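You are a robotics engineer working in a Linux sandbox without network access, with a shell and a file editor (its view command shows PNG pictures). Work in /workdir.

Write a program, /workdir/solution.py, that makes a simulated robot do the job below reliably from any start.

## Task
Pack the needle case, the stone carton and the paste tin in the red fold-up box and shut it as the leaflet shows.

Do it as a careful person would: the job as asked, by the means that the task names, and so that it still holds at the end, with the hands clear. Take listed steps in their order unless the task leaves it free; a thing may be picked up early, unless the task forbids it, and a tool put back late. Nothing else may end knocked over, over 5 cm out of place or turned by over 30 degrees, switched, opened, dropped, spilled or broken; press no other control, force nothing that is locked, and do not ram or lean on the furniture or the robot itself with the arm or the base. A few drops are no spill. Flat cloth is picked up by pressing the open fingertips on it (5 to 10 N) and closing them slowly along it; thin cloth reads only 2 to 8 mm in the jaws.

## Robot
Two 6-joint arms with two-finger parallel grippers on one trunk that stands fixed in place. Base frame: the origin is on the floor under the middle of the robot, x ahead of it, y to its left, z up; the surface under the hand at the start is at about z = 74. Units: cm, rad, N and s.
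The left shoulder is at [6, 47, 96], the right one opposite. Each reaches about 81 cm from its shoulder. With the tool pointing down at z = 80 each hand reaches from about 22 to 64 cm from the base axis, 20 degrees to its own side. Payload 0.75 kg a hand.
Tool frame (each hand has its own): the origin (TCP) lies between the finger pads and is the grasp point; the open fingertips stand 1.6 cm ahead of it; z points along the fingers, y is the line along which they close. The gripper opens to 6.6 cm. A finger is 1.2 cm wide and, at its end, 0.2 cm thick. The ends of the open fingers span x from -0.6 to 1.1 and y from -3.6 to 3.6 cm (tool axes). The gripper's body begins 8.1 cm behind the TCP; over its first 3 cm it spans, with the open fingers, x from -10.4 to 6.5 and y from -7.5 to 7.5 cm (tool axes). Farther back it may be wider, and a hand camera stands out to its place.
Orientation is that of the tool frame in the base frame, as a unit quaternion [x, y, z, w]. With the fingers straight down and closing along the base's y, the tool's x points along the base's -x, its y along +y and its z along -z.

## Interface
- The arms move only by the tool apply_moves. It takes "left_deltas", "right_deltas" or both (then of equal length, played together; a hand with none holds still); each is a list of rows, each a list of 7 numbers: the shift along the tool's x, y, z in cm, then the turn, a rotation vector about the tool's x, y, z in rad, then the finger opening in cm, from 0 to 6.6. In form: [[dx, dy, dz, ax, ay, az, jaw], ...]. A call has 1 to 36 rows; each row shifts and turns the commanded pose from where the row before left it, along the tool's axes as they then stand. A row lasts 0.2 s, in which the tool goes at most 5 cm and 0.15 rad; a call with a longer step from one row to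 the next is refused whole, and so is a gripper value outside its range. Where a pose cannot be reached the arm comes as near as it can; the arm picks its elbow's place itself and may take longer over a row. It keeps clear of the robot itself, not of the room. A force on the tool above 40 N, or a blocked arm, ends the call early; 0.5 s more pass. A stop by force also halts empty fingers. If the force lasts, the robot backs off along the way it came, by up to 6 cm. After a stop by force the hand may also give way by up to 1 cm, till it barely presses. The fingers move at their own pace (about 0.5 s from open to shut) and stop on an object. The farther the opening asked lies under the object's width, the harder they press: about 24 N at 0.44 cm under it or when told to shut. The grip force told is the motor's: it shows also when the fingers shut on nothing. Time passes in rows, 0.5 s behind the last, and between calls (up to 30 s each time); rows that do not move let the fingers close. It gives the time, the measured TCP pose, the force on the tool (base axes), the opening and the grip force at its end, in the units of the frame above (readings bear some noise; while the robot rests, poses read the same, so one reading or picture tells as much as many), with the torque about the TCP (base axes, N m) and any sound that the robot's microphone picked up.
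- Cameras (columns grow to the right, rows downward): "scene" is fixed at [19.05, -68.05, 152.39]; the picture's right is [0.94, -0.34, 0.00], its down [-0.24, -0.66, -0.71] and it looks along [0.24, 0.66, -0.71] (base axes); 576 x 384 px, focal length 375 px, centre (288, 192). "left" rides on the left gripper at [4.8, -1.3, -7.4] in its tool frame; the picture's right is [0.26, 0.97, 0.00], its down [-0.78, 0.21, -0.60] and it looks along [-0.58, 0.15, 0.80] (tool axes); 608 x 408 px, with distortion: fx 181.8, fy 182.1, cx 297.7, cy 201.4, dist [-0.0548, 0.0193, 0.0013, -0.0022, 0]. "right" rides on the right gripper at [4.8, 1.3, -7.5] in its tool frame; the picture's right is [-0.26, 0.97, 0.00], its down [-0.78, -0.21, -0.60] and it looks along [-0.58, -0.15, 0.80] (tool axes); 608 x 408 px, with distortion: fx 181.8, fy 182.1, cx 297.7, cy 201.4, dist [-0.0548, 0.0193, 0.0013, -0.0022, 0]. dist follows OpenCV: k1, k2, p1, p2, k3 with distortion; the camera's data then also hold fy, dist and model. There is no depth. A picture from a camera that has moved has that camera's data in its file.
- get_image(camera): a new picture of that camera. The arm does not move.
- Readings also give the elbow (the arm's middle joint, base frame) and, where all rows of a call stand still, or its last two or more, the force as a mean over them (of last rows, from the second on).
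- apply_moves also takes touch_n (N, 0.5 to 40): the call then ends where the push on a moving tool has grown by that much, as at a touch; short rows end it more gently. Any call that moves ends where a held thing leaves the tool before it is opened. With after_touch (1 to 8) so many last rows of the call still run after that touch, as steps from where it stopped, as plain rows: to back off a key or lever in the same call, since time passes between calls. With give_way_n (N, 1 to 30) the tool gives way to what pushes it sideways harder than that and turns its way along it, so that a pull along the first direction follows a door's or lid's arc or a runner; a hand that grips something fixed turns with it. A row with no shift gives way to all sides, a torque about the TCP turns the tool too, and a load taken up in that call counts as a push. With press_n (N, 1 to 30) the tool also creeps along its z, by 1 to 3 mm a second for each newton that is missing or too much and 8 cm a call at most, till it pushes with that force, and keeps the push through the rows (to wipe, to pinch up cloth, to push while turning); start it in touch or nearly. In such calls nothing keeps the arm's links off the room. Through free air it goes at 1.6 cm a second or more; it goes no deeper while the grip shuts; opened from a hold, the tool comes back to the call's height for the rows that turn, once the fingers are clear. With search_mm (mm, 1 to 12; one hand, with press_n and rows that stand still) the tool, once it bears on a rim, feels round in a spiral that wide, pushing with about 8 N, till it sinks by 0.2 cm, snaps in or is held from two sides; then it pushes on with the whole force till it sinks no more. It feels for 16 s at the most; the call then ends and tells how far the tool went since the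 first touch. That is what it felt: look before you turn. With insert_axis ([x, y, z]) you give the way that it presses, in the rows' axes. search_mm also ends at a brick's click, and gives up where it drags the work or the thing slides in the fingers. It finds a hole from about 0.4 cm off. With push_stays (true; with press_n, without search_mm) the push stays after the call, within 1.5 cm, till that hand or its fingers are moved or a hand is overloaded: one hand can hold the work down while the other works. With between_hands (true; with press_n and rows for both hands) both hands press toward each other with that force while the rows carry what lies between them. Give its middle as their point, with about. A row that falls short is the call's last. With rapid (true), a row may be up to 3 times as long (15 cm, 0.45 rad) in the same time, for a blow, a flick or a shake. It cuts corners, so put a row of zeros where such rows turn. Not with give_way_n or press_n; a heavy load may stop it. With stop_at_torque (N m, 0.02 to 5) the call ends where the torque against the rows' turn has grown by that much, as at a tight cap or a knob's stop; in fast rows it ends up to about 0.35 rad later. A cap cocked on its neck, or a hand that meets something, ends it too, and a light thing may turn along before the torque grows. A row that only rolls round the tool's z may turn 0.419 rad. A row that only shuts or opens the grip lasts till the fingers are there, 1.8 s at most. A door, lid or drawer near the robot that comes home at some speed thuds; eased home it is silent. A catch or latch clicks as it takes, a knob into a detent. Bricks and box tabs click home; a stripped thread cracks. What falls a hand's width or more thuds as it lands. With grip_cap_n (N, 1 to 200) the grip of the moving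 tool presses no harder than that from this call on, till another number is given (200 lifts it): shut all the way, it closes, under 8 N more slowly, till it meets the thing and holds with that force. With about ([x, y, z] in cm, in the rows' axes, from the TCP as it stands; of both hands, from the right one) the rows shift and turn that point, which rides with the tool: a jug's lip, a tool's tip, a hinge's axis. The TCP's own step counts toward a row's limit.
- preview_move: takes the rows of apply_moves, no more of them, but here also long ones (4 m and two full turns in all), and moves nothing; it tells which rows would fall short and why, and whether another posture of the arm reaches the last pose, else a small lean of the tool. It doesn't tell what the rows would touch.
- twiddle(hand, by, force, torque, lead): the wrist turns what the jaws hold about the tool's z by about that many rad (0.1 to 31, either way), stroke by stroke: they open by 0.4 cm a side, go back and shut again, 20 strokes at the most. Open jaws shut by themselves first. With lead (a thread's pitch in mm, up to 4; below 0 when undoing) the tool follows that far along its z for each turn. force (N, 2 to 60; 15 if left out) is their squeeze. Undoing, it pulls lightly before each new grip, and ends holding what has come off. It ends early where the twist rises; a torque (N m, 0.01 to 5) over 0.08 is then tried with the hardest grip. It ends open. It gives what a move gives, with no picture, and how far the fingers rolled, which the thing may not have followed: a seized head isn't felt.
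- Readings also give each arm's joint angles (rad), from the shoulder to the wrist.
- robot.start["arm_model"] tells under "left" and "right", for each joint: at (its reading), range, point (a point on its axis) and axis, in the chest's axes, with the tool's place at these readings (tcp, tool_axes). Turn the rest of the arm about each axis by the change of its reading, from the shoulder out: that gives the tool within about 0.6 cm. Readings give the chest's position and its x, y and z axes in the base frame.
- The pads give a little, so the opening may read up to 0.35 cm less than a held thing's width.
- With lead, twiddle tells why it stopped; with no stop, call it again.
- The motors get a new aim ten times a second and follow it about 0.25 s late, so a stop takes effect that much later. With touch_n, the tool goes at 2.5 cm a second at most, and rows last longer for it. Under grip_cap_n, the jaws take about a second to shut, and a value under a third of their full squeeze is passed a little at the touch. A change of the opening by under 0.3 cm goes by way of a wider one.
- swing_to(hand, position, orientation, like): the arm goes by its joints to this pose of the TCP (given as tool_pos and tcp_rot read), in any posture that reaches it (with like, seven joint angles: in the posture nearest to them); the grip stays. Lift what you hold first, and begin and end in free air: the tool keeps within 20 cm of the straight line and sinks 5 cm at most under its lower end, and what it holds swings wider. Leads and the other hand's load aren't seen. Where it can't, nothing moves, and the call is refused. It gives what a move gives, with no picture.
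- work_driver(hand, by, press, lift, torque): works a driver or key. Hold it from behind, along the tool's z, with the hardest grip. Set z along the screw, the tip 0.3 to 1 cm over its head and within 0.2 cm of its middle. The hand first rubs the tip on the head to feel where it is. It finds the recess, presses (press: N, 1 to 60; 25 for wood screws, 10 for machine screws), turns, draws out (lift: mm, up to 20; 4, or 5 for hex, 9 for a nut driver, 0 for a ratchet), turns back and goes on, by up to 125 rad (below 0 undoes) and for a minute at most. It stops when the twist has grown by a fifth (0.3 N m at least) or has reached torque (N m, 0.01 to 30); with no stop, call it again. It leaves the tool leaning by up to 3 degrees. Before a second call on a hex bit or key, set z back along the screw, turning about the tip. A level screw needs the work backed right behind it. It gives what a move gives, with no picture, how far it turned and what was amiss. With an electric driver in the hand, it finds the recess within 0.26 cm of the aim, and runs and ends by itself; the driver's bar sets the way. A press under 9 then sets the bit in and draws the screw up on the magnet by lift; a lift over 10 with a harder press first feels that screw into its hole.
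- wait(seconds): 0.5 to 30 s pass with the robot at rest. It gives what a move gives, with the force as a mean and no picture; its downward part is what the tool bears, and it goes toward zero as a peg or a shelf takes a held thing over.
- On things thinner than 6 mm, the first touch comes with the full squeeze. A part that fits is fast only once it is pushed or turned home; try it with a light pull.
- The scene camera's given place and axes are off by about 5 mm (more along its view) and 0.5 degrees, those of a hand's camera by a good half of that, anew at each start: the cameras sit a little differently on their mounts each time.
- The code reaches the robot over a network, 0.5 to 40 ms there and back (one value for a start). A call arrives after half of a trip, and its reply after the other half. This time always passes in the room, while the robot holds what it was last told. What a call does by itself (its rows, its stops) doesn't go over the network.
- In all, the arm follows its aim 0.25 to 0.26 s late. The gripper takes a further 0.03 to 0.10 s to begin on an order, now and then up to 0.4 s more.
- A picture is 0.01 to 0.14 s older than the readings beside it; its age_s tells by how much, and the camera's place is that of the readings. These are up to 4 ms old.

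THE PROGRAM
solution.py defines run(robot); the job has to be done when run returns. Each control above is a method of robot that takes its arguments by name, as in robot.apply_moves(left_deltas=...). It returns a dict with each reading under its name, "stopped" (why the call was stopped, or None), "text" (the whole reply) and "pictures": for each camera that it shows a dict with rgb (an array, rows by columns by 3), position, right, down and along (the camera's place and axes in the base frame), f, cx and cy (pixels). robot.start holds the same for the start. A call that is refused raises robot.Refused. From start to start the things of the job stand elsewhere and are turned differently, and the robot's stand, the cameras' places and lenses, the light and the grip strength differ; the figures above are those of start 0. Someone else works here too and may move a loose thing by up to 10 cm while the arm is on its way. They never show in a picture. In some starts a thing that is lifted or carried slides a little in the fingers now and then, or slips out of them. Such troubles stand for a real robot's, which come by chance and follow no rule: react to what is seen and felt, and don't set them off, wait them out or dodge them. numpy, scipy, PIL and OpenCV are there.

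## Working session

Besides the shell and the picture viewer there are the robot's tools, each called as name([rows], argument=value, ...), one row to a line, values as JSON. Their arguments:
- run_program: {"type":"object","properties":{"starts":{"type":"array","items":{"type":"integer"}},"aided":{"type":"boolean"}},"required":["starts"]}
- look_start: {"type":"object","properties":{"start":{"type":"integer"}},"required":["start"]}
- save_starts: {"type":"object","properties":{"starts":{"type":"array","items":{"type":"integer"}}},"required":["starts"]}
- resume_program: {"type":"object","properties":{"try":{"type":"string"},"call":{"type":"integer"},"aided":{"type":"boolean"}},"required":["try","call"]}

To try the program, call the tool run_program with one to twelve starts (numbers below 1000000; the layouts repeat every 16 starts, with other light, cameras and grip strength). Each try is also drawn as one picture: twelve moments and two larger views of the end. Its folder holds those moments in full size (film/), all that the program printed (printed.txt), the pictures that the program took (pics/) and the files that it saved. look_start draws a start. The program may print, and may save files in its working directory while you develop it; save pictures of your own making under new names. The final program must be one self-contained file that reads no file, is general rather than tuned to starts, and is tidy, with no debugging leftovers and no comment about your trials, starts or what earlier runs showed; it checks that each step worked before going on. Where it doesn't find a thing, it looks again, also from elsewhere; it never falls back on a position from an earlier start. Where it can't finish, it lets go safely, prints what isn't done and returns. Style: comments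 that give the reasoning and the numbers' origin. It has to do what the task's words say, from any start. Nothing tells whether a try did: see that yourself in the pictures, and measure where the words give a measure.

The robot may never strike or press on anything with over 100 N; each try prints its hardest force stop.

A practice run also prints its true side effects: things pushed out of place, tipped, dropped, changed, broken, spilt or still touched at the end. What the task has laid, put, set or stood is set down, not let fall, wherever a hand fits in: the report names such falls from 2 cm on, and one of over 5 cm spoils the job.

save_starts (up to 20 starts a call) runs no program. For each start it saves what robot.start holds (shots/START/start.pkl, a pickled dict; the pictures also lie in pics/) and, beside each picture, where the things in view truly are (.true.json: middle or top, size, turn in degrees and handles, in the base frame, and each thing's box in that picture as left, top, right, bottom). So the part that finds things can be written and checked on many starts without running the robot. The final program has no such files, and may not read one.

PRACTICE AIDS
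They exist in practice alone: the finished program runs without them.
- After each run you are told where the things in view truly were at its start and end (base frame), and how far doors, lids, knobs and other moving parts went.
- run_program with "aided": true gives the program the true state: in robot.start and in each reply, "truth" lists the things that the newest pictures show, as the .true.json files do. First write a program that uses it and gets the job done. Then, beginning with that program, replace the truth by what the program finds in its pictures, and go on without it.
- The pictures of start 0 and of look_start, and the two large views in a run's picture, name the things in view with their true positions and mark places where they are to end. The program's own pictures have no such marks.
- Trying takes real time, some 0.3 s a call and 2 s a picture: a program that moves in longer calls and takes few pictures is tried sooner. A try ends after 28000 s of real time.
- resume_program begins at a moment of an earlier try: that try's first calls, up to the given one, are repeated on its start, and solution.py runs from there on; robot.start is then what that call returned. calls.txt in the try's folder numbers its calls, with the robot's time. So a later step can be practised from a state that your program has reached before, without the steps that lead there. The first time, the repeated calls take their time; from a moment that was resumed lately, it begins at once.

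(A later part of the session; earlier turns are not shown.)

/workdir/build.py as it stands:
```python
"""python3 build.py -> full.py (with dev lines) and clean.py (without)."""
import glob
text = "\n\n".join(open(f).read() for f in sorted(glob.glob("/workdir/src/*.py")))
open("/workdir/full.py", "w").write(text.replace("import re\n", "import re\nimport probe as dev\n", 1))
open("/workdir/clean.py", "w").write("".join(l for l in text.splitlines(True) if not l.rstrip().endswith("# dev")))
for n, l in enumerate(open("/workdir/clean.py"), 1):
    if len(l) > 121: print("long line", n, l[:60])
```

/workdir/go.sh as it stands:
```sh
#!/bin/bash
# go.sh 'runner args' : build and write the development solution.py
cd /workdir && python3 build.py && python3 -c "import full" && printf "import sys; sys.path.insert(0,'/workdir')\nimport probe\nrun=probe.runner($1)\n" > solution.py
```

run_program(starts=[216,217,218,219,220,221,222,223])

```text
start 216: the program ran to its end; ended at 873 s after 368 calls; force stops 0; side effects: none; picture: runs/089_start216/film.png
truly, at the start (base frame, cm): needle case middle [31.0, 43.8, 74.9], turned -97.0 degrees; red fold-up box inside top [45.5, 10.4, 74.3], turned 180.0 degrees; stone carton middle [44.4, -32.9, 75.0], turned -178.0 degrees; paste tin middle [28.1, 30.7, 75.0], turned 120.0 degrees; red fold-up box middle [45.5, 10.5, 74.1], turned 180.0 degrees; red fold-up box inner wall middle [45.6, 27.0, 74.1], turned to 0.0 degrees (shut 90.0, open 0.0); red fold-up box right front ear middle [34.0, 21.9, 74.1], turned to -0.0 degrees (shut 90.0, open 0.0); red fold-up box wall top middle [45.6, 24.3, 74.1], turned to -0.0 degrees (shut 90.0, open 0.0); red fold-up box front wall middle [45.6, 21.6, 74.1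], turned to -0.0 degrees (shut 90.0, open 0.0); red fold-up box right back ear middle [33.9, -0.4, 74.1], turned to 0.0 degrees (shut 90.0, open 0.0); red fold-up box right lid wing middle [34.8, -11.3, 74.1], turned to 0.0 degrees (shut 90.0, open 0.0); red fold-up box right side middle [33.9, 10.6, 74.1], turned to 0.0 degrees (shut 90.0, open 0.0); red fold-up box left front ear middle [57.2, 21.7, 74.1], turned to -0.0 degrees (shut 90.0, open 0.0); red fold-up box back wall middle [45.4, -0.5, 74.1], turned to -0.0 degrees (shut 90.0, open 0.0); red fold-up box lid middle [45.3, -11.1, 74.1], turned to 0.0 degrees (shut 90.0, open 0.0); red fold-up box left side middle [57.1, 10.4, 74.1], turned to 0.0 degrees (shut 90.0, open 0.0)
truly, at the end (base frame, cm): red fold-up box wall top middle [39.7, 12.2, 79.0], turned to 88.1 degrees (shut 90.0, open 0.0); red fold-up box front wall middle [39.7, 12.6, 76.6], turned to 89.4 degrees (shut 90.0, open 0.0); red fold-up box inner wall middle [39.6, 11.9, 76.6], turned to 91.0 degrees (shut 90.0, open 0.0); red fold-up box lid flap middle [39.6, 11.4, 76.4], turned to 85.8 degrees (shut 90.0, open 0.0); red fold-up box lid middle [39.3, 3.2, 78.7], turned to 94.0 degrees (shut 90.0, open 0.0); red fold-up box back wall middle [38.9, -4.8, 76.6], turned to 88.0 degrees (shut 90.0, open 0.0); red fold-up box right side middle [30.1, 4.3, 76.6], turned to 89.6 degrees (shut 90.0, open 0.0); red fold-up box right lid wing middle [30.6, 3.9, 76.8], turned to 89.3 degrees (shut 90.0, open 0.0); red fold-up box left side middle [48.5, 3.5, 76.6], turned to 89.6 degrees (shut 90.0, open 0.0)
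truly, parts that move: red fold-up box inner wall turns from 90 (shut) to 0 (open) degrees: 0 at the start, 0 to 123.4 on the way, 91 at the end; red fold-up box right front ear turns from 90 (shut) to 0 (open) degrees: -0 at the start, -70.7 to 127.6 on the way, 89.6 at the end; red fold-up box wall top turns from 90 (shut) to 0 (open) degrees: -0 at the start, -0 to 91.6 on the way, 88.1 at the end; red fold-up box front wall turns from 90 (shut) to 0 (open) degrees: -0 at the start, -7.2 to 90.5 on the way, 89.4 at the end; red fold-up box right back ear turns from 90 (shut) to 0 (open) degrees: 0 at the start, -70.6 to 157.6 on the way, 90.2 at the end; red fold-up box right lid wing turns from 90 (shut) to 0 (open) degrees: 0 at the start, 0 to 150.5 on the way, 89.3 at the end; red fold-up box right side turns from 90 (shut) to 0 (open) degrees: 0 at the start, -0.1 to 158.4 on the way, 89.6 at the end; red fold-up box left front ear turns from 90 (shut) to 0 (open) degrees: -0 at the start, -34 to 130.5 on the way, 89.6 at the end
The three things are packed and the box is shut.

start 217: the program ran to its end; ended at 840 s after 345 calls; force stops 0; side effects: none; picture: runs/089_start217/film.png
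truly, at the start (base frame, cm): needle case middle [55.4, 38.8, 74.9], turned 116.0 degrees; red fold-up box inside top [44.0, 9.5, 74.3], turned -180.0 degrees; stone carton middle [51.8, -41.3, 75.0], turned 166.0 degrees; paste tin middle [37.2, 41.7, 75.0], turned -68.0 degrees; red fold-up box middle [44.0, 9.6, 74.1], turned -180.0 degrees; red fold-up box right back ear middle [32.5, -1.4, 74.1], turned to 0.0 degrees (shut 90.0, open 0.0); red fold-up box right lid wing middle [33.5, -12.3, 74.1], turned to 0.0 degrees (shut 90.0, open 0.0); red fold-up box right front ear middle [32.4, 20.9, 74.1], turned to -0.0 degrees (shut 90.0, open 0.0); red fold-up box wall top middle [44.0, 23.5, 74.1], turned to -0.0 degrees (shut 90.0, open 0.0); red fold-up box front wall middle [44.0, 20.7, 74.1], turned to -0.0 degrees (shut 90.0, open 0.0); red fold-up box inner wall middle [44.0, 26.1, 74.1], turned to 0.0 degrees (shut 90.0, open 0.0); red fold-up box right side middle [32.4, 9.6, 74.1], turned to 0.0 degrees (shut 90.0, open 0.0); red fold-up box back wall middle [44.0, -1.4, 74.1], turned to -0.0 degrees (shut 90.0, open 0.0); red fold-up box lid middle [44.0, -12.0, 74.1], turned to 0.0 degrees (shut 90.0, open 0.0); red fold-up box left front ear middle [55.5, 20.9, 74.1], turned to -0.0 degrees (shut 90.0, open 0.0); red fold-up box lid flap middle [44.1, -22.1, 74.1], turned to 0.0 degrees (shut 90.0, open 0.0)
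truly, at the end (base frame, cm): red fold-up box wall top middle [38.8, 12.2, 79.0], turned to 87.7 degrees (shut 90.0, open 0.0); red fold-up box front wall middle [38.8, 12.6, 76.6], turned to 89.4 degrees (shut 90.0, open 0.0); red fold-up box inner wall middle [38.8, 11.9, 76.6], turned to 91.4 degrees (shut 90.0, open 0.0); red fold-up box lid flap middle [38.8, 11.4, 76.5], turned to 85.5 degrees (shut 90.0, open 0.0); red fold-up box lid middle [38.3, 3.2, 78.7], turned to 94.2 degrees (shut 90.0, open 0.0); red fold-up box right side middle [29.2, 4.4, 76.6], turned to 89.5 degrees (shut 90.0, open 0.0); red fold-up box right lid wing middle [29.6, 3.9, 76.8], turned to 89.2 degrees (shut 90.0, open 0.0); red fold-up box back wall middle [37.9, -4.8, 76.6], turned to 87.5 degrees (shut 90.0, open 0.0); red fold-up box left side middle [47.5, 3.4, 76.6], turned to 89.5 degrees (shut 90.0, open 0.0)
truly, parts that move: red fold-up box right back ear turns from 90 (shut) to 0 (open) degrees: 0 at the start, -62.5 to 154.1 on the way, 89.4 at the end; red fold-up box right lid wing turns from 90 (shut) to 0 (open) degrees: 0 at the start, 0 to 150.5 on the way, 89.2 at the end; red fold-up box right front ear turns from 90 (shut) to 0 (open) degrees: -0 at the start, -62.6 to 134 on the way, 89.6 at the end; red fold-up box wall top turns from 90 (shut) to 0 (open) degrees: -0 at the start, -0 to 90.4 on the way, 87.7 at the end; red fold-up box front wall turns from 90 (shut) to 0 (open) degrees: -0 at the start, -6.5 to 90.5 on the way, 89.4 at the end; red fold-up box inner wall turns from 90 (shut) to 0 (open) degrees: 0 at the start, 0 to 121.8 on the way, 91.4 at the end; red fold-up box right side turns from 90 (shut) to 0 (open) degrees: 0 at the start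, 0 to 156 on the way, 89.5 at the end; red fold-up box back wall turns from 90 (shut) to 0 (open) degrees: -0 at the start, -1.7 to 90.6 on the way, 87.5 at the end
The three things are packed and the box is shut.

start 218: the program ran to its end; ended at 877 s after 372 calls; force stops 0; side effects: none; picture: runs/089_start218/film.png
truly, at the start (base frame, cm): needle case middle [59.2, 33.6, 74.9], turned 170.0 degrees; red fold-up box inside top [36.5, 4.6, 74.3], turned 159.0 degrees; stone carton middle [47.3, -48.0, 75.0], turned -102.0 degrees; paste tin middle [29.7, 32.2, 75.0], turned 23.0 degrees; red fold-up box middle [36.6, 4.8, 74.1], turned 159.0 degrees; red fold-up box inner wall middle [42.5, 20.2, 74.1], turned to 0.0 degrees (shut 90.0, open 0.0); red fold-up box wall top middle [41.5, 17.7, 74.1], turned to -0.0 degrees (shut 90.0, open 0.0); red fold-up box front wall middle [40.5, 15.1, 74.1], turned to -0.0 degrees (shut 90.0, open 0.0); red fold-up box right front ear middle [29.8, 19.4, 74.1], turned to -0.0 degrees (shut 90.0, open 0.0); red fold-up box left front ear middle [51.4, 11.2, 74.1], turned to -0.0 degrees (shut 90.0, open 0.0); red fold-up box back wall middle [32.6, -5.6, 74.1], turned to -0.0 degrees (shut 90.0, open 0.0); red fold-up box lid middle [28.9, -15.4, 74.1], turned to 0.0 degrees (shut 90.0, open 0.0); red fold-up box right side middle [25.8, 8.9, 74.1], turned to 0.0 degrees (shut 90.0, open 0.0); red fold-up box right back ear middle [21.9, -1.4, 74.1], turned to 0.0 degrees (shut 90.0, open 0.0); red fold-up box right lid wing middle [18.9, -12.0, 74.1], turned to 0.0 degrees (shut 90.0, open 0.0); red fold-up box left side middle [47.4, 0.7, 74.1], turned to 0.0 degrees (shut 90.0, open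 0.0)
truly, at the end (base frame, cm): red fold-up box wall top middle [38.0, 12.2, 79.0], turned to 88.3 degrees (shut 90.0, open 0.0); red fold-up box front wall middle [38.0, 12.5, 76.6], turned to 89.4 degrees (shut 90.0, open 0.0); red fold-up box inner wall middle [38.0, 11.8, 76.6], turned to 90.8 degrees (shut 90.0, open 0.0); red fold-up box lid flap middle [38.0, 11.4, 76.4], turned to 85.5 degrees (shut 90.0, open 0.0); red fold-up box back wall middle [37.7, -4.9, 76.6], turned to 87.8 degrees (shut 90.0, open 0.0); red fold-up box lid middle [37.9, 3.1, 78.7], turned to 94.3 degrees (shut 90.0, open 0.0); red fold-up box right side middle [28.7, 4.0, 76.6], turned to 89.6 degrees (shut 90.0, open 0.0); red fold-up box right lid wing middle [29.2, 3.5, 76.8], turned to 89.2 degrees (shut 90.0, open 0.0); red fold-up box left side middle [47.1, 3.7, 76.6], turned to 89.6 degrees (shut 90.0, open 0.0)
truly, parts that move: red fold-up box inner wall turns from 90 (shut) to 0 (open) degrees: 0 at the start, 0 to 121.1 on the way, 90.8 at the end; red fold-up box wall top turns from 90 (shut) to 0 (open) degrees: -0 at the start, -0 to 91.7 on the way, 88.3 at the end; red fold-up box front wall turns from 90 (shut) to 0 (open) degrees: -0 at the start, -9.5 to 90.5 on the way, 89.4 at the end; red fold-up box right front ear turns from 90 (shut) to 0 (open) degrees: -0 at the start, -48.2 to 127.3 on the way, 89.6 at the end; red fold-up box left front ear turns from 90 (shut) to 0 (open) degrees: -0 at the start, -40 to 132.5 on the way, 89.6 at the end; red fold-up box back wall turns from 90 (shut) to 0 (open) degrees: -0 at the start, -0 to 90.6 on the way, 87.8 at the end; red fold-up box lid turns from 90 (shut) to 0 (open) degrees: 0 at the start, -2.9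 to 94.3 on the way, 94.3 at the end; red fold-up box right side turns from 90 (shut) to 0 (open) degrees: 0 at the start, 0 to 151.7 on the way, 89.6 at the end
The three things are packed and the box is shut.

start 219: the program ran to its end; ended at 876 s after 361 calls; force stops 0; side effects: none; picture: runs/089_start219/film.png
truly, at the start (base frame, cm): needle case middle [55.8, 33.5, 74.9], turned 68.0 degrees; red fold-up box inside top [37.1, 11.5, 74.3], turned 142.0 degrees; stone carton middle [44.6, -34.3, 75.0], turned -47.0 degrees; paste tin middle [35.0, 42.8, 75.0], turned 132.0 degrees; red fold-up box middle [37.2, 11.6, 74.1], turned 142.0 degrees; red fold-up box back wall middle [30.3, 2.9, 74.1], turned to -0.0 degrees (shut 90.0, open 0.0); red fold-up box lid middle [23.8, -5.4, 74.1], turned to -0.0 degrees (shut 90.0, open 0.0); red fold-up box left back ear middle [39.4, -4.2, 74.1], turned to 0.0 degrees (shut 90.0, open 0.0); red fold-up box right back ear middle [21.3, 10.1, 74.1], turned to 0.0 degrees (shut 90.0, open 0.0); red fold-up box left lid wing middle [31.9, -12.2, 74.1], turned to 0.0 degrees (shut 90.0, open 0.0); red fold-up box right lid wing middle [15.3, 0.9, 74.1], turned to 0.0 degrees (shut 90.0, open 0.0); red fold-up box lid flap middle [17.5, -13.3, 74.1], turned to 0.0 degrees (shut 90.0, open 0.0); red fold-up box left side middle [46.3, 4.5, 74.1], turned to 0.0 degrees (shut 90.0, open 0.0); red fold-up box right side middle [28.1, 18.8, 74.1], turned to 0.0 degrees (shut 90.0, open 0.0); red fold-up box right front ear middle [35.1, 27.6, 74.1], turned to -0.0 degrees (shut 90.0, open 0.0); red fold-up box front wall middle [44.0, 20.3, 74.1], turned to -0.0 degrees (shut 90.0, open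 0.0)
truly, at the end (base frame, cm): red fold-up box wall top middle [39.2, 11.4, 79.0], turned to 85.9 degrees (shut 90.0, open 0.0); red fold-up box front wall middle [39.2, 11.7, 76.6], turned to 89.4 degrees (shut 90.0, open 0.0); red fold-up box inner wall middle [39.2, 11.0, 76.6], turned to 93.4 degrees (shut 90.0, open 0.0); red fold-up box back wall middle [38.5, -5.7, 76.6], turned to 87.5 degrees (shut 90.0, open 0.0); red fold-up box lid middle [38.8, 2.3, 78.6], turned to 94.8 degrees (shut 90.0, open 0.0); red fold-up box right side middle [29.7, 3.4, 76.6], turned to 89.6 degrees (shut 90.0, open 0.0); red fold-up box left side middle [48.0, 2.7, 76.6], turned to 89.6 degrees (shut 90.0, open 0.0)
truly, parts that move: red fold-up box back wall turns from 90 (shut) to 0 (open) degrees: -0 at the start, -0 to 90.6 on the way, 87.5 at the end; red fold-up box lid turns from 90 (shut) to 0 (open) degrees: -0 at the start, -3.7 to 94.8 on the way, 94.8 at the end; red fold-up box left back ear turns from 90 (shut) to 0 (open) degrees: 0 at the start, -37.3 to 155 on the way, 89.5 at the end; red fold-up box right back ear turns from 90 (shut) to 0 (open) degrees: 0 at the start, -34.7 to 154 on the way, 89.5 at the end; red fold-up box left lid wing turns from 90 (shut) to 0 (open) degrees: 0 at the start, 0 to 150.7 on the way, 89.4 at the end; red fold-up box right lid wing turns from 90 (shut) to 0 (open) degrees: 0 at the start, 0 to 150.9 on the way, 89.5 at the end; red fold-up box lid flap turns from 90 (shut) to 0 (open) degrees: 0 at the start, -17.3 to 116.6 on the way, 84.6 at the end; red fold-up box left side turns from 90 (shut) to 0 (open) degrees: 0 at the start, 0 to 149 on the way, 89.6 at the end
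The three things are packed and the box is shut.

start 220: the program ran to its end; ended at 899 s after 397 calls; force stops 0; side effects: none; picture: runs/089_start220/film.png
truly, at the start (base frame, cm): needle case middle [34.1, 28.9, 74.9], turned 45.0 degrees; red fold-up box inside top [45.2, 3.3, 74.3], turned -170.0 degrees; stone carton middle [39.7, -43.8, 75.0], turned -6.0 degrees; paste tin middle [36.2, 40.5, 75.0], turned -141.0 degrees; red fold-up box middle [45.2, 3.4, 74.1], turned -170.0 degrees; red fold-up box right back ear middle [35.7, -9.4, 74.1], turned to 0.0 degrees (shut 90.0, open 0.0); red fold-up box right side middle [33.8, 1.5, 74.1], turned to 0.0 degrees (shut 90.0, open 0.0); red fold-up box inner wall middle [42.4, 19.7, 74.1], turned to 0.0 degrees (shut 90.0, open 0.0); red fold-up box wall top middle [42.9, 17.0, 74.1], turned to -0.0 degrees (shut 90.0, open 0.0); red fold-up box back wall middle [47.1, -7.5, 74.1], turned to -0.0 degrees (shut 90.0, open 0.0); red fold-up box front wall middle [43.3, 14.3, 74.1], turned to -0.0 degrees (shut 90.0, open 0.0); red fold-up box right lid wing middle [38.5, -20.0, 74.1], turned to 0.0 degrees (shut 90.0, open 0.0); red fold-up box right front ear middle [31.9, 12.5, 74.1], turned to -0.0 degrees (shut 90.0, open 0.0); red fold-up box lid middle [48.9, -17.9, 74.1], turned to 0.0 degrees (shut 90.0, open 0.0); red fold-up box left front ear middle [54.7, 16.5, 74.1], turned to -0.0 degrees (shut 90.0, open 0.0); red fold-up box left back ear middle [58.5, -5.5, 74.1], turned to 0.0 degrees (shut 90.0, open 0.0)
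truly, at the end (base frame, cm): red fold-up box wall top middle [39.0, 12.4, 79.0], turned to 86.4 degrees (shut 90.0, open 0.0); red fold-up box front wall middle [39.0, 12.8, 76.6], turned to 89.4 degrees (shut 90.0, open 0.0); red fold-up box inner wall middle [39.0, 12.1, 76.6], turned to 92.7 degrees (shut 90.0, open 0.0); red fold-up box lid flap middle [39.0, 11.6, 76.3], turned to 85.0 degrees (shut 90.0, open 0.0); red fold-up box back wall middle [39.0, -4.7, 76.6], turned to 87.5 degrees (shut 90.0, open 0.0); red fold-up box lid middle [39.0, 3.4, 78.6], turned to 94.7 degrees (shut 90.0, open 0.0); red fold-up box right side middle [29.9, 4.1, 76.6], turned to 89.6 degrees (shut 90.0, open 0.0); red fold-up box left side middle [48.2, 4.1, 76.6], turned to 89.6 degrees (shut 90.0, open 0.0)
truly, parts that move: red fold-up box right back ear turns from 90 (shut) to 0 (open) degrees: 0 at the start, -62.8 to 153.4 on the way, 89.6 at the end; red fold-up box right side turns from 90 (shut) to 0 (open) degrees: 0 at the start, 0 to 156.1 on the way, 89.6 at the end; red fold-up box inner wall turns from 90 (shut) to 0 (open) degrees: 0 at the start, 0 to 124.1 on the way, 92.7 at the end; red fold-up box wall top turns from 90 (shut) to 0 (open) degrees: -0 at the start, -0.1 to 89.6 on the way, 86.4 at the end; red fold-up box back wall turns from 90 (shut) to 0 (open) degrees: -0 at the start, -0.7 to 90.6 on the way, 87.5 at the end; red fold-up box front wall turns from 90 (shut) to 0 (open) degrees: -0 at the start, -5.4 to 90.6 on the way, 89.4 at the end; red fold-up box right lid wing turns from 90 (shut) to 0 (open) degrees: 0 at the start, -0.1 to 149.6 on the way, 88.8 at the end; red fold-up box right front ear turns from 90 (shut) to 0 (open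) degrees: -0 at the start, -62.8 to 134.2 on the way, 89.6 at the end
The three things are packed and the box is shut.

start 221: the program ran to its end; ended at 851 s after 359 calls; force stops 0; side effects: none; picture: runs/089_start221/film.png
truly, at the start (base frame, cm): needle case middle [42.9, 42.9, 74.9], turned -117.0 degrees; red fold-up box inside top [34.3, -4.3, 74.3], turned -19.0 degrees; stone carton middle [28.3, -50.7, 75.0], turned -93.0 degrees; paste tin middle [31.7, 38.6, 75.0], turned -74.0 degrees; red fold-up box middle [34.2, -4.4, 74.1], turned -19.0 degrees; red fold-up box front wall middle [30.6, -14.9, 74.1], turned to -0.0 degrees (shut 90.0, open 0.0); red fold-up box wall top middle [29.7, -17.5, 74.1], turned to -0.0 degrees (shut 90.0, open 0.0); red fold-up box right side middle [45.1, -8.2, 74.1], turned to 0.0 degrees (shut 90.0, open 0.0); red fold-up box inner wall middle [28.8, -20.0, 74.1], turned to 0.0 degrees (shut 90.0, open 0.0); red fold-up box right front ear middle [41.4, -18.8, 74.1], turned to -0.0 degrees (shut 90.0, open 0.0); red fold-up box left side middle [23.3, -0.6, 74.1], turned to 0.0 degrees (shut 90.0, open 0.0); red fold-up box left front ear middle [19.6, -11.2, 74.1], turned to -0.0 degrees (shut 90.0, open 0.0); red fold-up box back wall middle [37.9, 6.0, 74.1], turned to -0.0 degrees (shut 90.0, open 0.0); red fold-up box right back ear middle [48.8, 2.2, 74.1], turned to 0.0 degrees (shut 90.0, open 0.0); red fold-up box left back ear middle [27.0, 9.8, 74.1], turned to 0.0 degrees (shut 90.0, open 0.0); red fold-up box left lid wing middle [31.5, 19.8, 74.1], turned to 0.0 degrees (shut 90.0, open 0.0)
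truly, at the end (base frame, cm): red fold-up box middle [37.7, -3.4, 74.1], turned 1.0 degrees; red fold-up box wall top middle [37.9, -11.7, 79.0], turned to 86.5 degrees (shut 90.0, open 0.0); red fold-up box front wall middle [37.9, -12.0, 76.6], turned to 89.4 degrees (shut 90.0, open 0.0); red fold-up box inner wall middle [37.9, -11.3, 76.6], turned to 92.6 degrees (shut 90.0, open 0.0); red fold-up box back wall middle [37.4, 5.4, 76.6], turned to 87.5 degrees (shut 90.0, open 0.0); red fold-up box lid middle [37.7, -2.7, 78.7], turned to 94.5 degrees (shut 90.0, open 0.0); red fold-up box left side middle [28.5, -3.6, 76.6], turned to 89.6 degrees (shut 90.0, open 0.0); red fold-up box left lid wing middle [28.9, -3.1, 76.8], turned to 89.2 degrees (shut 90.0, open 0.0); red fold-up box right side middle [46.8, -3.1, 76.6], turned to 89.6 degrees (shut 90.0, open 0.0)
truly, parts that move: red fold-up box front wall turns from 90 (shut) to 0 (open) degrees: -0 at the start, -8.4 to 90.5 on the way, 89.4 at the end; red fold-up box wall top turns from 90 (shut) to 0 (open) degrees: -0 at the start, -0 to 89.5 on the way, 86.5 at the end; red fold-up box right side turns from 90 (shut) to 0 (open) degrees: 0 at the start, -0.1 to 147 on the way, 89.6 at the end; red fold-up box inner wall turns from 90 (shut) to 0 (open) degrees: 0 at the start, 0 to 126 on the way, 92.6 at the end; red fold-up box right front ear turns from 90 (shut) to 0 (open) degrees: -0 at the start, -28.9 to 136.5 on the way, 89.6 at the end; red fold-up box left side turns from 90 (shut) to 0 (open) degrees: 0 at the start, 0 to 159 on the way, 89.6 at the end; red fold-up box left front ear turns from 90 (shut) to 0 (open) degrees: -0 at the start, -72.6 to 132.1 on the way, 89.6 at the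 end; red fold-up box back wall turns from 90 (shut) to 0 (open) degrees: -0 at the start, -1.7 to 90.6 on the way, 87.5 at the end
The three things are packed and the box is shut.

start 222: the program ran to its end; ended at 374 s after 180 calls; force stops 0; side effects: none; picture: runs/089_start222/film.png
truly, at the start (base frame, cm): needle case middle [27.2, 36.3, 74.9], turned 82.0 degrees; red fold-up box inside top [37.5, 2.6, 74.3], turned -177.0 degrees; stone carton middle [46.8, -40.1, 75.0], turned 171.0 degrees; paste tin middle [49.0, 26.5, 75.0], turned -112.0 degrees; red fold-up box middle [37.5, 2.8, 74.1], turned -177.0 degrees; red fold-up box inner wall middle [36.7, 19.3, 74.1], turned to 0.0 degrees (shut 90.0, open 0.0); red fold-up box wall top middle [36.9, 16.6, 74.1], turned to -0.0 degrees (shut 90.0, open 0.0); red fold-up box front wall middle [37.0, 13.8, 74.1], turned to -0.0 degrees (shut 90.0, open 0.0); red fold-up box right front ear middle [25.4, 13.5, 74.1], turned to -0.0 degrees (shut 90.0, open 0.0); red fold-up box left front ear middle [48.5, 14.5, 74.1], turned to -0.0 degrees (shut 90.0, open 0.0); red fold-up box back wall middle [38.0, -8.3, 74.1], turned to -0.0 degrees (shut 90.0, open 0.0); red fold-up box right back ear middle [26.5, -8.8, 74.1], turned to 0.0 degrees (shut 90.0, open 0.0); red fold-up box lid middle [38.5, -18.8, 74.1], turned to 0.0 degrees (shut 90.0, open 0.0); red fold-up box right lid wing middle [27.9, -19.6, 74.1], turned to 0.0 degrees (shut 90.0, open 0.0); red fold-up box right side middle [25.9, 2.3, 74.1], turned to 0.0 degrees (shut 90.0, open 0.0); red fold-up box left side middle [49.0, 3.3, 74.1], turned to 0.0 degrees (shut 90.0, open 0.0)
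truly, at the end (base frame, cm): needle case middle [27.2, 36.3, 74.9], turned 82.0 degrees; red fold-up box inside top [37.0, 6.7, 74.3], turned 179.0 degrees; stone carton middle [46.8, -40.1, 75.0], turned 171.0 degrees; paste tin middle [47.5, 35.1, 75.0], turned -53.0 degrees; red fold-up box middle [37.0, 6.9, 74.1], turned 179.0 degrees; red fold-up box lid flap middle [36.6, -24.8, 74.2], turned to 0.5 degrees (shut 90.0, open 0.0); red fold-up box inner wall middle [37.2, 23.4, 74.2], turned to -0.0 degrees (shut 90.0, open 0.0); red fold-up box wall top middle [37.1, 20.7, 74.2], turned to -0.0 degrees (shut 90.0, open 0.0); red fold-up box front wall middle [37.1, 18.0, 74.2], turned to 0.0 degrees (shut 90.0, open 0.0); red fold-up box right front ear middle [25.6, 18.3, 74.5], turned to 0.1 degrees (shut 90.0, open 0.0); red fold-up box left front ear middle [47.1, 18.0, 76.5], turned to -13.8 degrees (shut 90.0, open 0.0); red fold-up box lid middle [36.7, -14.7, 74.2], turned to -0.0 degrees (shut 90.0, open 0.0); red fold-up box right lid wing middle [26.2, -14.9, 74.2], turned to 1.2 degrees (shut 90.0, open 0.0); red fold-up box left lid wing middle [47.3, -15.2, 74.2], turned to 1.2 degrees (shut 90.0, open 0.0); red fold-up box right side middle [25.4, 7.0, 74.5], turned to 9.3 degrees (shut 90.0, open 0.0); red fold-up box left side middle [46.2, 6.8, 76.6], turned to 87.1 degrees (shut 90.0, open 0.0)
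truly, parts that move: red fold-up box inner wall turns from 90 (shut) to 0 (open) degrees: 0 at the start, 0 to 0 on the way, -0 at the end; red fold-up box wall top turns from 90 (shut) to 0 (open) degrees: -0 at the start, -0 to -0 on the way, -0 at the end; red fold-up box front wall turns from 90 (shut) to 0 (open) degrees: -0 at the start, -0 to 2.7 on the way, 0 at the end; red fold-up box right front ear turns from 90 (shut) to 0 (open) degrees: -0 at the start, -0 to 0.1 on the way, 0.1 at the end; red fold-up box left front ear turns from 90 (shut) to 0 (open) degrees: -0 at the start, -30.4 to 0.2 on the way, -13.8 at the end; red fold-up box back wall turns from 90 (shut) to 0 (open) degrees: -0 at the start, -0 to 14.4 on the way, 0 at the end; red fold-up box right back ear turns from 90 (shut) to 0 (open) degrees: 0 at the start, 0 to 0.3 on the way, 0.2 at the end; red fold-up box lid turns from 90 (shut) to 0 (open) degrees: 0 at the start, -0.1 to 0 on the way, -0 at the end
Stopped: four attempts did not do it. Not done: fold up the sides; fold in the ears; crease the front wall; lock the front wall; crease the back wall; pack the things; raise the back wall; fold the lid's wings; fold the flap; shut the lid.

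start 223: the program ran to its end; ended at 885 s after 376 calls; force stops 0; side effects: none; picture: runs/089_start223/film.png
truly, at the start (base frame, cm): needle case middle [65.9, 39.5, 74.9], turned 152.0 degrees; red fold-up box inside top [38.4, 12.2, 74.3], turned -170.0 degrees; stone carton middle [59.2, -35.2, 75.0], turned -102.0 degrees; paste tin middle [40.3, 40.8, 75.0], turned -91.0 degrees; red fold-up box middle [38.4, 12.4, 74.1], turned -170.0 degrees; red fold-up box inner wall middle [35.5, 28.7, 74.1], turned to 0.0 degrees (shut 90.0, open 0.0); red fold-up box wall top middle [36.0, 26.0, 74.1], turned to -0.0 degrees (shut 90.0, open 0.0); red fold-up box front wall middle [36.5, 23.3, 74.1], turned to -0.0 degrees (shut 90.0, open 0.0); red fold-up box left front ear middle [47.8, 25.5, 74.1], turned to -0.0 degrees (shut 90.0, open 0.0); red fold-up box right front ear middle [25.1, 21.5, 74.1], turned to -0.0 degrees (shut 90.0, open 0.0); red fold-up box right back ear middle [28.9, -0.4, 74.1], turned to 0.0 degrees (shut 90.0, open 0.0); red fold-up box right lid wing middle [31.8, -11.0, 74.1], turned to 0.0 degrees (shut 90.0, open 0.0); red fold-up box left side middle [49.8, 14.4, 74.1], turned to 0.0 degrees (shut 90.0, open 0.0); red fold-up box back wall middle [40.3, 1.5, 74.1], turned to -0.0 degrees (shut 90.0, open 0.0); red fold-up box right side middle [27.0, 10.4, 74.1], turned to 0.0 degrees (shut 90.0, open 0.0); red fold-up box lid middle [42.1, -8.9, 74.1], turned to 0.0 degrees (shut 90.0, open 0.0)
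truly, at the end (base frame, cm): red fold-up box wall top middle [38.8, 13.2, 79.0], turned to 87.6 degrees (shut 90.0, open 0.0); red fold-up box front wall middle [38.8, 13.6, 76.6], turned to 89.4 degrees (shut 90.0, open 0.0); red fold-up box inner wall middle [38.7, 12.8, 76.6], turned to 91.5 degrees (shut 90.0, open 0.0); red fold-up box lid flap middle [38.7, 12.4, 76.4], turned to 85.1 degrees (shut 90.0, open 0.0); red fold-up box lid middle [38.6, 4.2, 78.7], turned to 94.5 degrees (shut 90.0, open 0.0); red fold-up box right side middle [29.4, 5.0, 76.6], turned to 89.6 degrees (shut 90.0, open 0.0); red fold-up box back wall middle [38.5, -3.9, 76.6], turned to 87.5 degrees (shut 90.0, open 0.0); red fold-up box left side middle [47.8, 4.7, 76.6], turned to 89.6 degrees (shut 90.0, open 0.0)
truly, parts that move: red fold-up box inner wall turns from 90 (shut) to 0 (open) degrees: 0 at the start, 0 to 122.3 on the way, 91.5 at the end; red fold-up box wall top turns from 90 (shut) to 0 (open) degrees: -0 at the start, -0.1 to 91 on the way, 87.6 at the end; red fold-up box front wall turns from 90 (shut) to 0 (open) degrees: -0 at the start, -7.7 to 90.5 on the way, 89.4 at the end; red fold-up box left front ear turns from 90 (shut) to 0 (open) degrees: -0 at the start, -28.2 to 138.9 on the way, 89.6 at the end; red fold-up box right front ear turns from 90 (shut) to 0 (open) degrees: -0 at the start, -73.1 to 129 on the way, 89.6 at the end; red fold-up box right back ear turns from 90 (shut) to 0 (open) degrees: 0 at the start, -73.1 to 154.7 on the way, 89.4 at the end; red fold-up box right lid wing turns from 90 (shut) to 0 (open) degrees: 0 at the start, -0.4 to 150.8 on the way, 89.4 at the end; red fold-up box left side turns from 90 (shut) to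 0 (open) degrees: 0 at the start, -0.1 to 146.9 on the way, 89.6 at the end
The three things are packed and the box is shut.
```

```bash
cd /workdir; python3 - <<'E'
L=[l.split() for l in open('runs/089_start222/calls.txt')]
p=0; out=[]
for n,t,_,name in L:
    t=float(t); d=t-p; p=t
    out.append({'get_image':'P','swing_to':'S','wait':'W%.0f'%d}.get(name,'%.1f'%d) + ('[#%s %.0f]'%(n,t) if int(n)%5==0 else ''))
print(' '.join(out))
E
ls runs/089_start222/pics/*.png | xargs -n1 basename | tr '\n' ' '
```

```text
S S P 2.8 P[#5 6] 4.1 P 5.4 P 2.9[#10 18] P 7.5 P 5.9 P[#15 32] 1.6 P 1.9 P 2.1[#20 38] P 3.2 2.6 P 4.2[#25 48] P 5.5 P 2.9 P[#30 56] 7.6 P 6.0 P 1.5[#35 71] P 1.9 P 2.4 P[#40 76] 3.3 P P P P[#45 80] 2.5 P 1.2 P 2.6[#50 87] 3.3 P 1.2 0.7 3.2[#55 95] P 4.0 2.9 2.9 1.0[#60 106] 2.9 P P 3.4 3.3[#65 116] 1.6 1.7 1.8 1.1 1.3[#70 123] 5.7 W3 3.1 3.1 P[#75 138] P 3.3 3.0 2.9 0.9[#80 148] 3.0 P P 1.6 3.3[#85 156] 2.2 1.7 1.7 1.2 1.3[#90 164] 5.7 W3 3.1 3.1 P[#95 178] P 3.1 S 2.9 2.9[#100 188] 0.8 2.9 P P 3.4[#105 195] 3.1 1.6 1.5 1.9 4.8[#110 208] W10 3.0 3.1 P P[#115 225] 2.5 2.9 3.0 0.7 2.9[#120 237] P P 1.8 3.1 2.1[#125 244] 1.4 0.7 1.9 4.8 W10[#130 263] 2.9 3.2 P P 1.3[#135 271] 3.1 1.0 S 1.5 1.9[#140 279] 4.8 W10 2.9 3.2 P[#145 300] P 1.1 3.2 0.9 S[#150 306] 1.4 0.7 1.9 4.7 W11[#155 326] 2.9 3.2 P P 1.2[#160 333] 3.1 1.0 S 1.3 0.8[#165 340] 0.9 0.7 1.4 4.7 W10[#170 358] 3.0 3.1 P P 2.4[#175 367] 0.7 1.7 0.7 3.6 S[#180 374]
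000_left.png 000_right.png 000_scene.png 003_scene.png 005_left.png 008_left.png 011_left.png 013_left.png 016_left.png 019_left.png 021_left.png 023_left.png 026_left.png 030_right.png 032_right.png 035_right.png 037_right.png 040_right.png 043_right.png 045_right.png 047_right.png 050_right.png 052_scene.png 053_scene.png 054_left.png 055_right.png 057_left.png 059_left.png 063_left.png 068_left.png 076_left.png 077_right.png 093_left.png 094_right.png 101_left.png 102_right.png 116_left.png 117_right.png 126_left.png 127_right.png 139_left.png 140_right.png 147_left.png 148_right.png 161_left.png 162_right.png 175_left.png 176_right.png 190_left.png 191_right.png 206_left.png 207_right.png 
```

View /workdir/runs/089_start222/film.png

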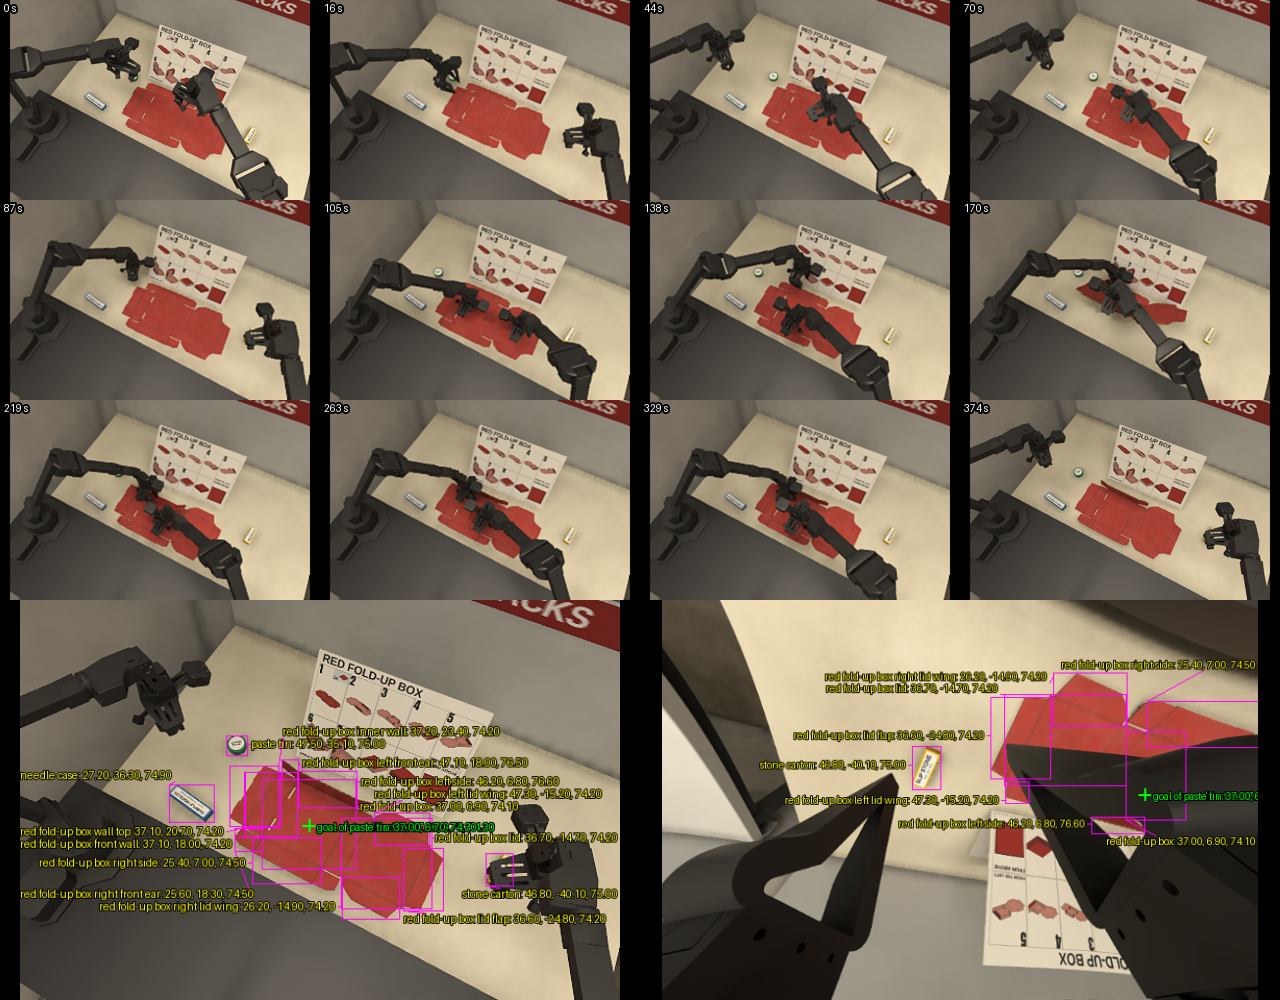

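```bash
cd /workdir; ./go.sh "last=2,snaps=(2,)"
```

```text
(no output)
```

run_program(starts=[222], aided=true)

```text
start 222: the program ran to its end; ended at 297 s after 173 calls; force stops 0; side effects: none; picture: runs/090_start222/film.png
truly, at the start (base frame, cm): needle case middle [27.2, 36.3, 74.9], turned 82.0 degrees; red fold-up box inside top [37.5, 2.6, 74.3], turned -177.0 degrees; stone carton middle [46.8, -40.1, 75.0], turned 171.0 degrees; paste tin middle [49.0, 26.5, 75.0], turned -112.0 degrees; red fold-up box middle [37.5, 2.8, 74.1], turned -177.0 degrees; red fold-up box inner wall middle [36.7, 19.3, 74.1], turned to 0.0 degrees (shut 90.0, open 0.0); red fold-up box wall top middle [36.9, 16.6, 74.1], turned to -0.0 degrees (shut 90.0, open 0.0); red fold-up box front wall middle [37.0, 13.8, 74.1], turned to -0.0 degrees (shut 90.0, open 0.0); red fold-up box right front ear middle [25.4, 13.5, 74.1], turned to -0.0 degrees (shut 90.0, open 0.0); red fold-up box left front ear middle [48.5, 14.5, 74.1], turned to -0.0 degrees (shut 90.0, open 0.0); red fold-up box back wall middle [38.0, -8.3, 74.1], turned to -0.0 degrees (shut 90.0, open 0.0); red fold-up box right back ear middle [26.5, -8.8, 74.1], turned to 0.0 degrees (shut 90.0, open 0.0); red fold-up box lid middle [38.5, -18.8, 74.1], turned to 0.0 degrees (shut 90.0, open 0.0); red fold-up box right lid wing middle [27.9, -19.6, 74.1], turned to 0.0 degrees (shut 90.0, open 0.0); red fold-up box right side middle [25.9, 2.3, 74.1], turned to 0.0 degrees (shut 90.0, open 0.0); red fold-up box left side middle [49.0, 3.3, 74.1], turned to 0.0 degrees (shut 90.0, open 0.0)
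truly, at the end (base frame, cm): needle case middle [34.0, 43.2, 74.9], turned -180.0 degrees; red fold-up box inside top [36.9, 6.7, 74.3], turned 180.0 degrees; stone carton middle [46.8, -40.1, 75.0], turned 171.0 degrees; paste tin middle [47.8, 35.3, 75.0], turned -143.0 degrees; red fold-up box middle [36.9, 6.8, 74.2], turned 180.0 degrees; red fold-up box left side middle [48.5, 6.8, 74.1], turned to -0.0 degrees (shut 90.0, open 0.0); red fold-up box left front ear middle [48.5, 18.0, 74.2], turned to 0.2 degrees (shut 90.0, open 0.0); leaflet middle [62.5, -1.4, 87.3], turned -88.0 degrees; red fold-up box left back ear middle [48.4, -4.2, 74.2], turned to 0.3 degrees (shut 90.0, open 0.0); red fold-up box right side middle [25.3, 6.9, 74.4], turned to 6.5 degrees (shut 90.0, open 0.0); red fold-up box front wall middle [36.9, 17.9, 74.2], turned to 0.0 degrees (shut 90.0, open 0.0); red fold-up box back wall middle [36.9, -4.3, 74.1], turned to -0.0 degrees (shut 90.0, open 0.0); red fold-up box wall top middle [36.9, 20.6, 74.2], turned to -0.0 degrees (shut 90.0, open 0.0); red fold-up box right front ear middle [25.4, 18.1, 74.4], turned to 0.1 degrees (shut 90.0, open 0.0); red fold-up box right back ear middle [25.3, -4.2, 74.4], turned to 0.3 degrees (shut 90.0, open 0.0); red fold-up box inner wall middle [36.9, 23.3, 74.2], turned to -0.0 degrees (shut 90.0, open 0.0)
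truly, parts that move: red fold-up box inner wall turns from 90 (shut) to 0 (open) degrees: 0 at the start, 0 to 0 on the way, -0 at the end; red fold-up box wall top turns from 90 (shut) to 0 (open) degrees: -0 at the start, -0 to -0 on the way, -0 at the end; red fold-up box front wall turns from 90 (shut) to 0 (open) degrees: -0 at the start, -0 to 0.1 on the way, 0 at the end; red fold-up box right front ear turns from 90 (shut) to 0 (open) degrees: -0 at the start, -0 to 0.1 on the way, 0.1 at the end; red fold-up box left front ear turns from 90 (shut) to 0 (open) degrees: -0 at the start, -0.1 to 0.2 on the way, 0.2 at the end; red fold-up box back wall turns from 90 (shut) to 0 (open) degrees: -0 at the start, -0 to 0.4 on the way, -0 at the end; red fold-up box right back ear turns from 90 (shut) to 0 (open) degrees: 0 at the start, 0 to 0.3 on the way, 0.3 at the end; red fold-up box lid turns from 90 (shut) to 0 (open) degrees: 0 at the start, 0 to 0 on the way, -0 at the end
Traceback (most recent call last):
  File "/workdir/probe.py", line 115, in run
    stage(); save(k+1)
    ~~~~~^^
  File "/workdir/full.py", line 1867, in sides
    self.until(lambda: of(angles[name] for name in names.values()) > least, tip)
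    ~~~~~~~~~~^^^^^^^^^^^^^^^^^^^^^^^^^^^^^^^^^^^^^^^^^^^^^^^^^^^^^^^^^^^^^^^^^^
  File "/workdir/full.py", line 1750, in until
    raise Stuck("four attempts did not do it")
full.Stuck: four attempts did not do it
```

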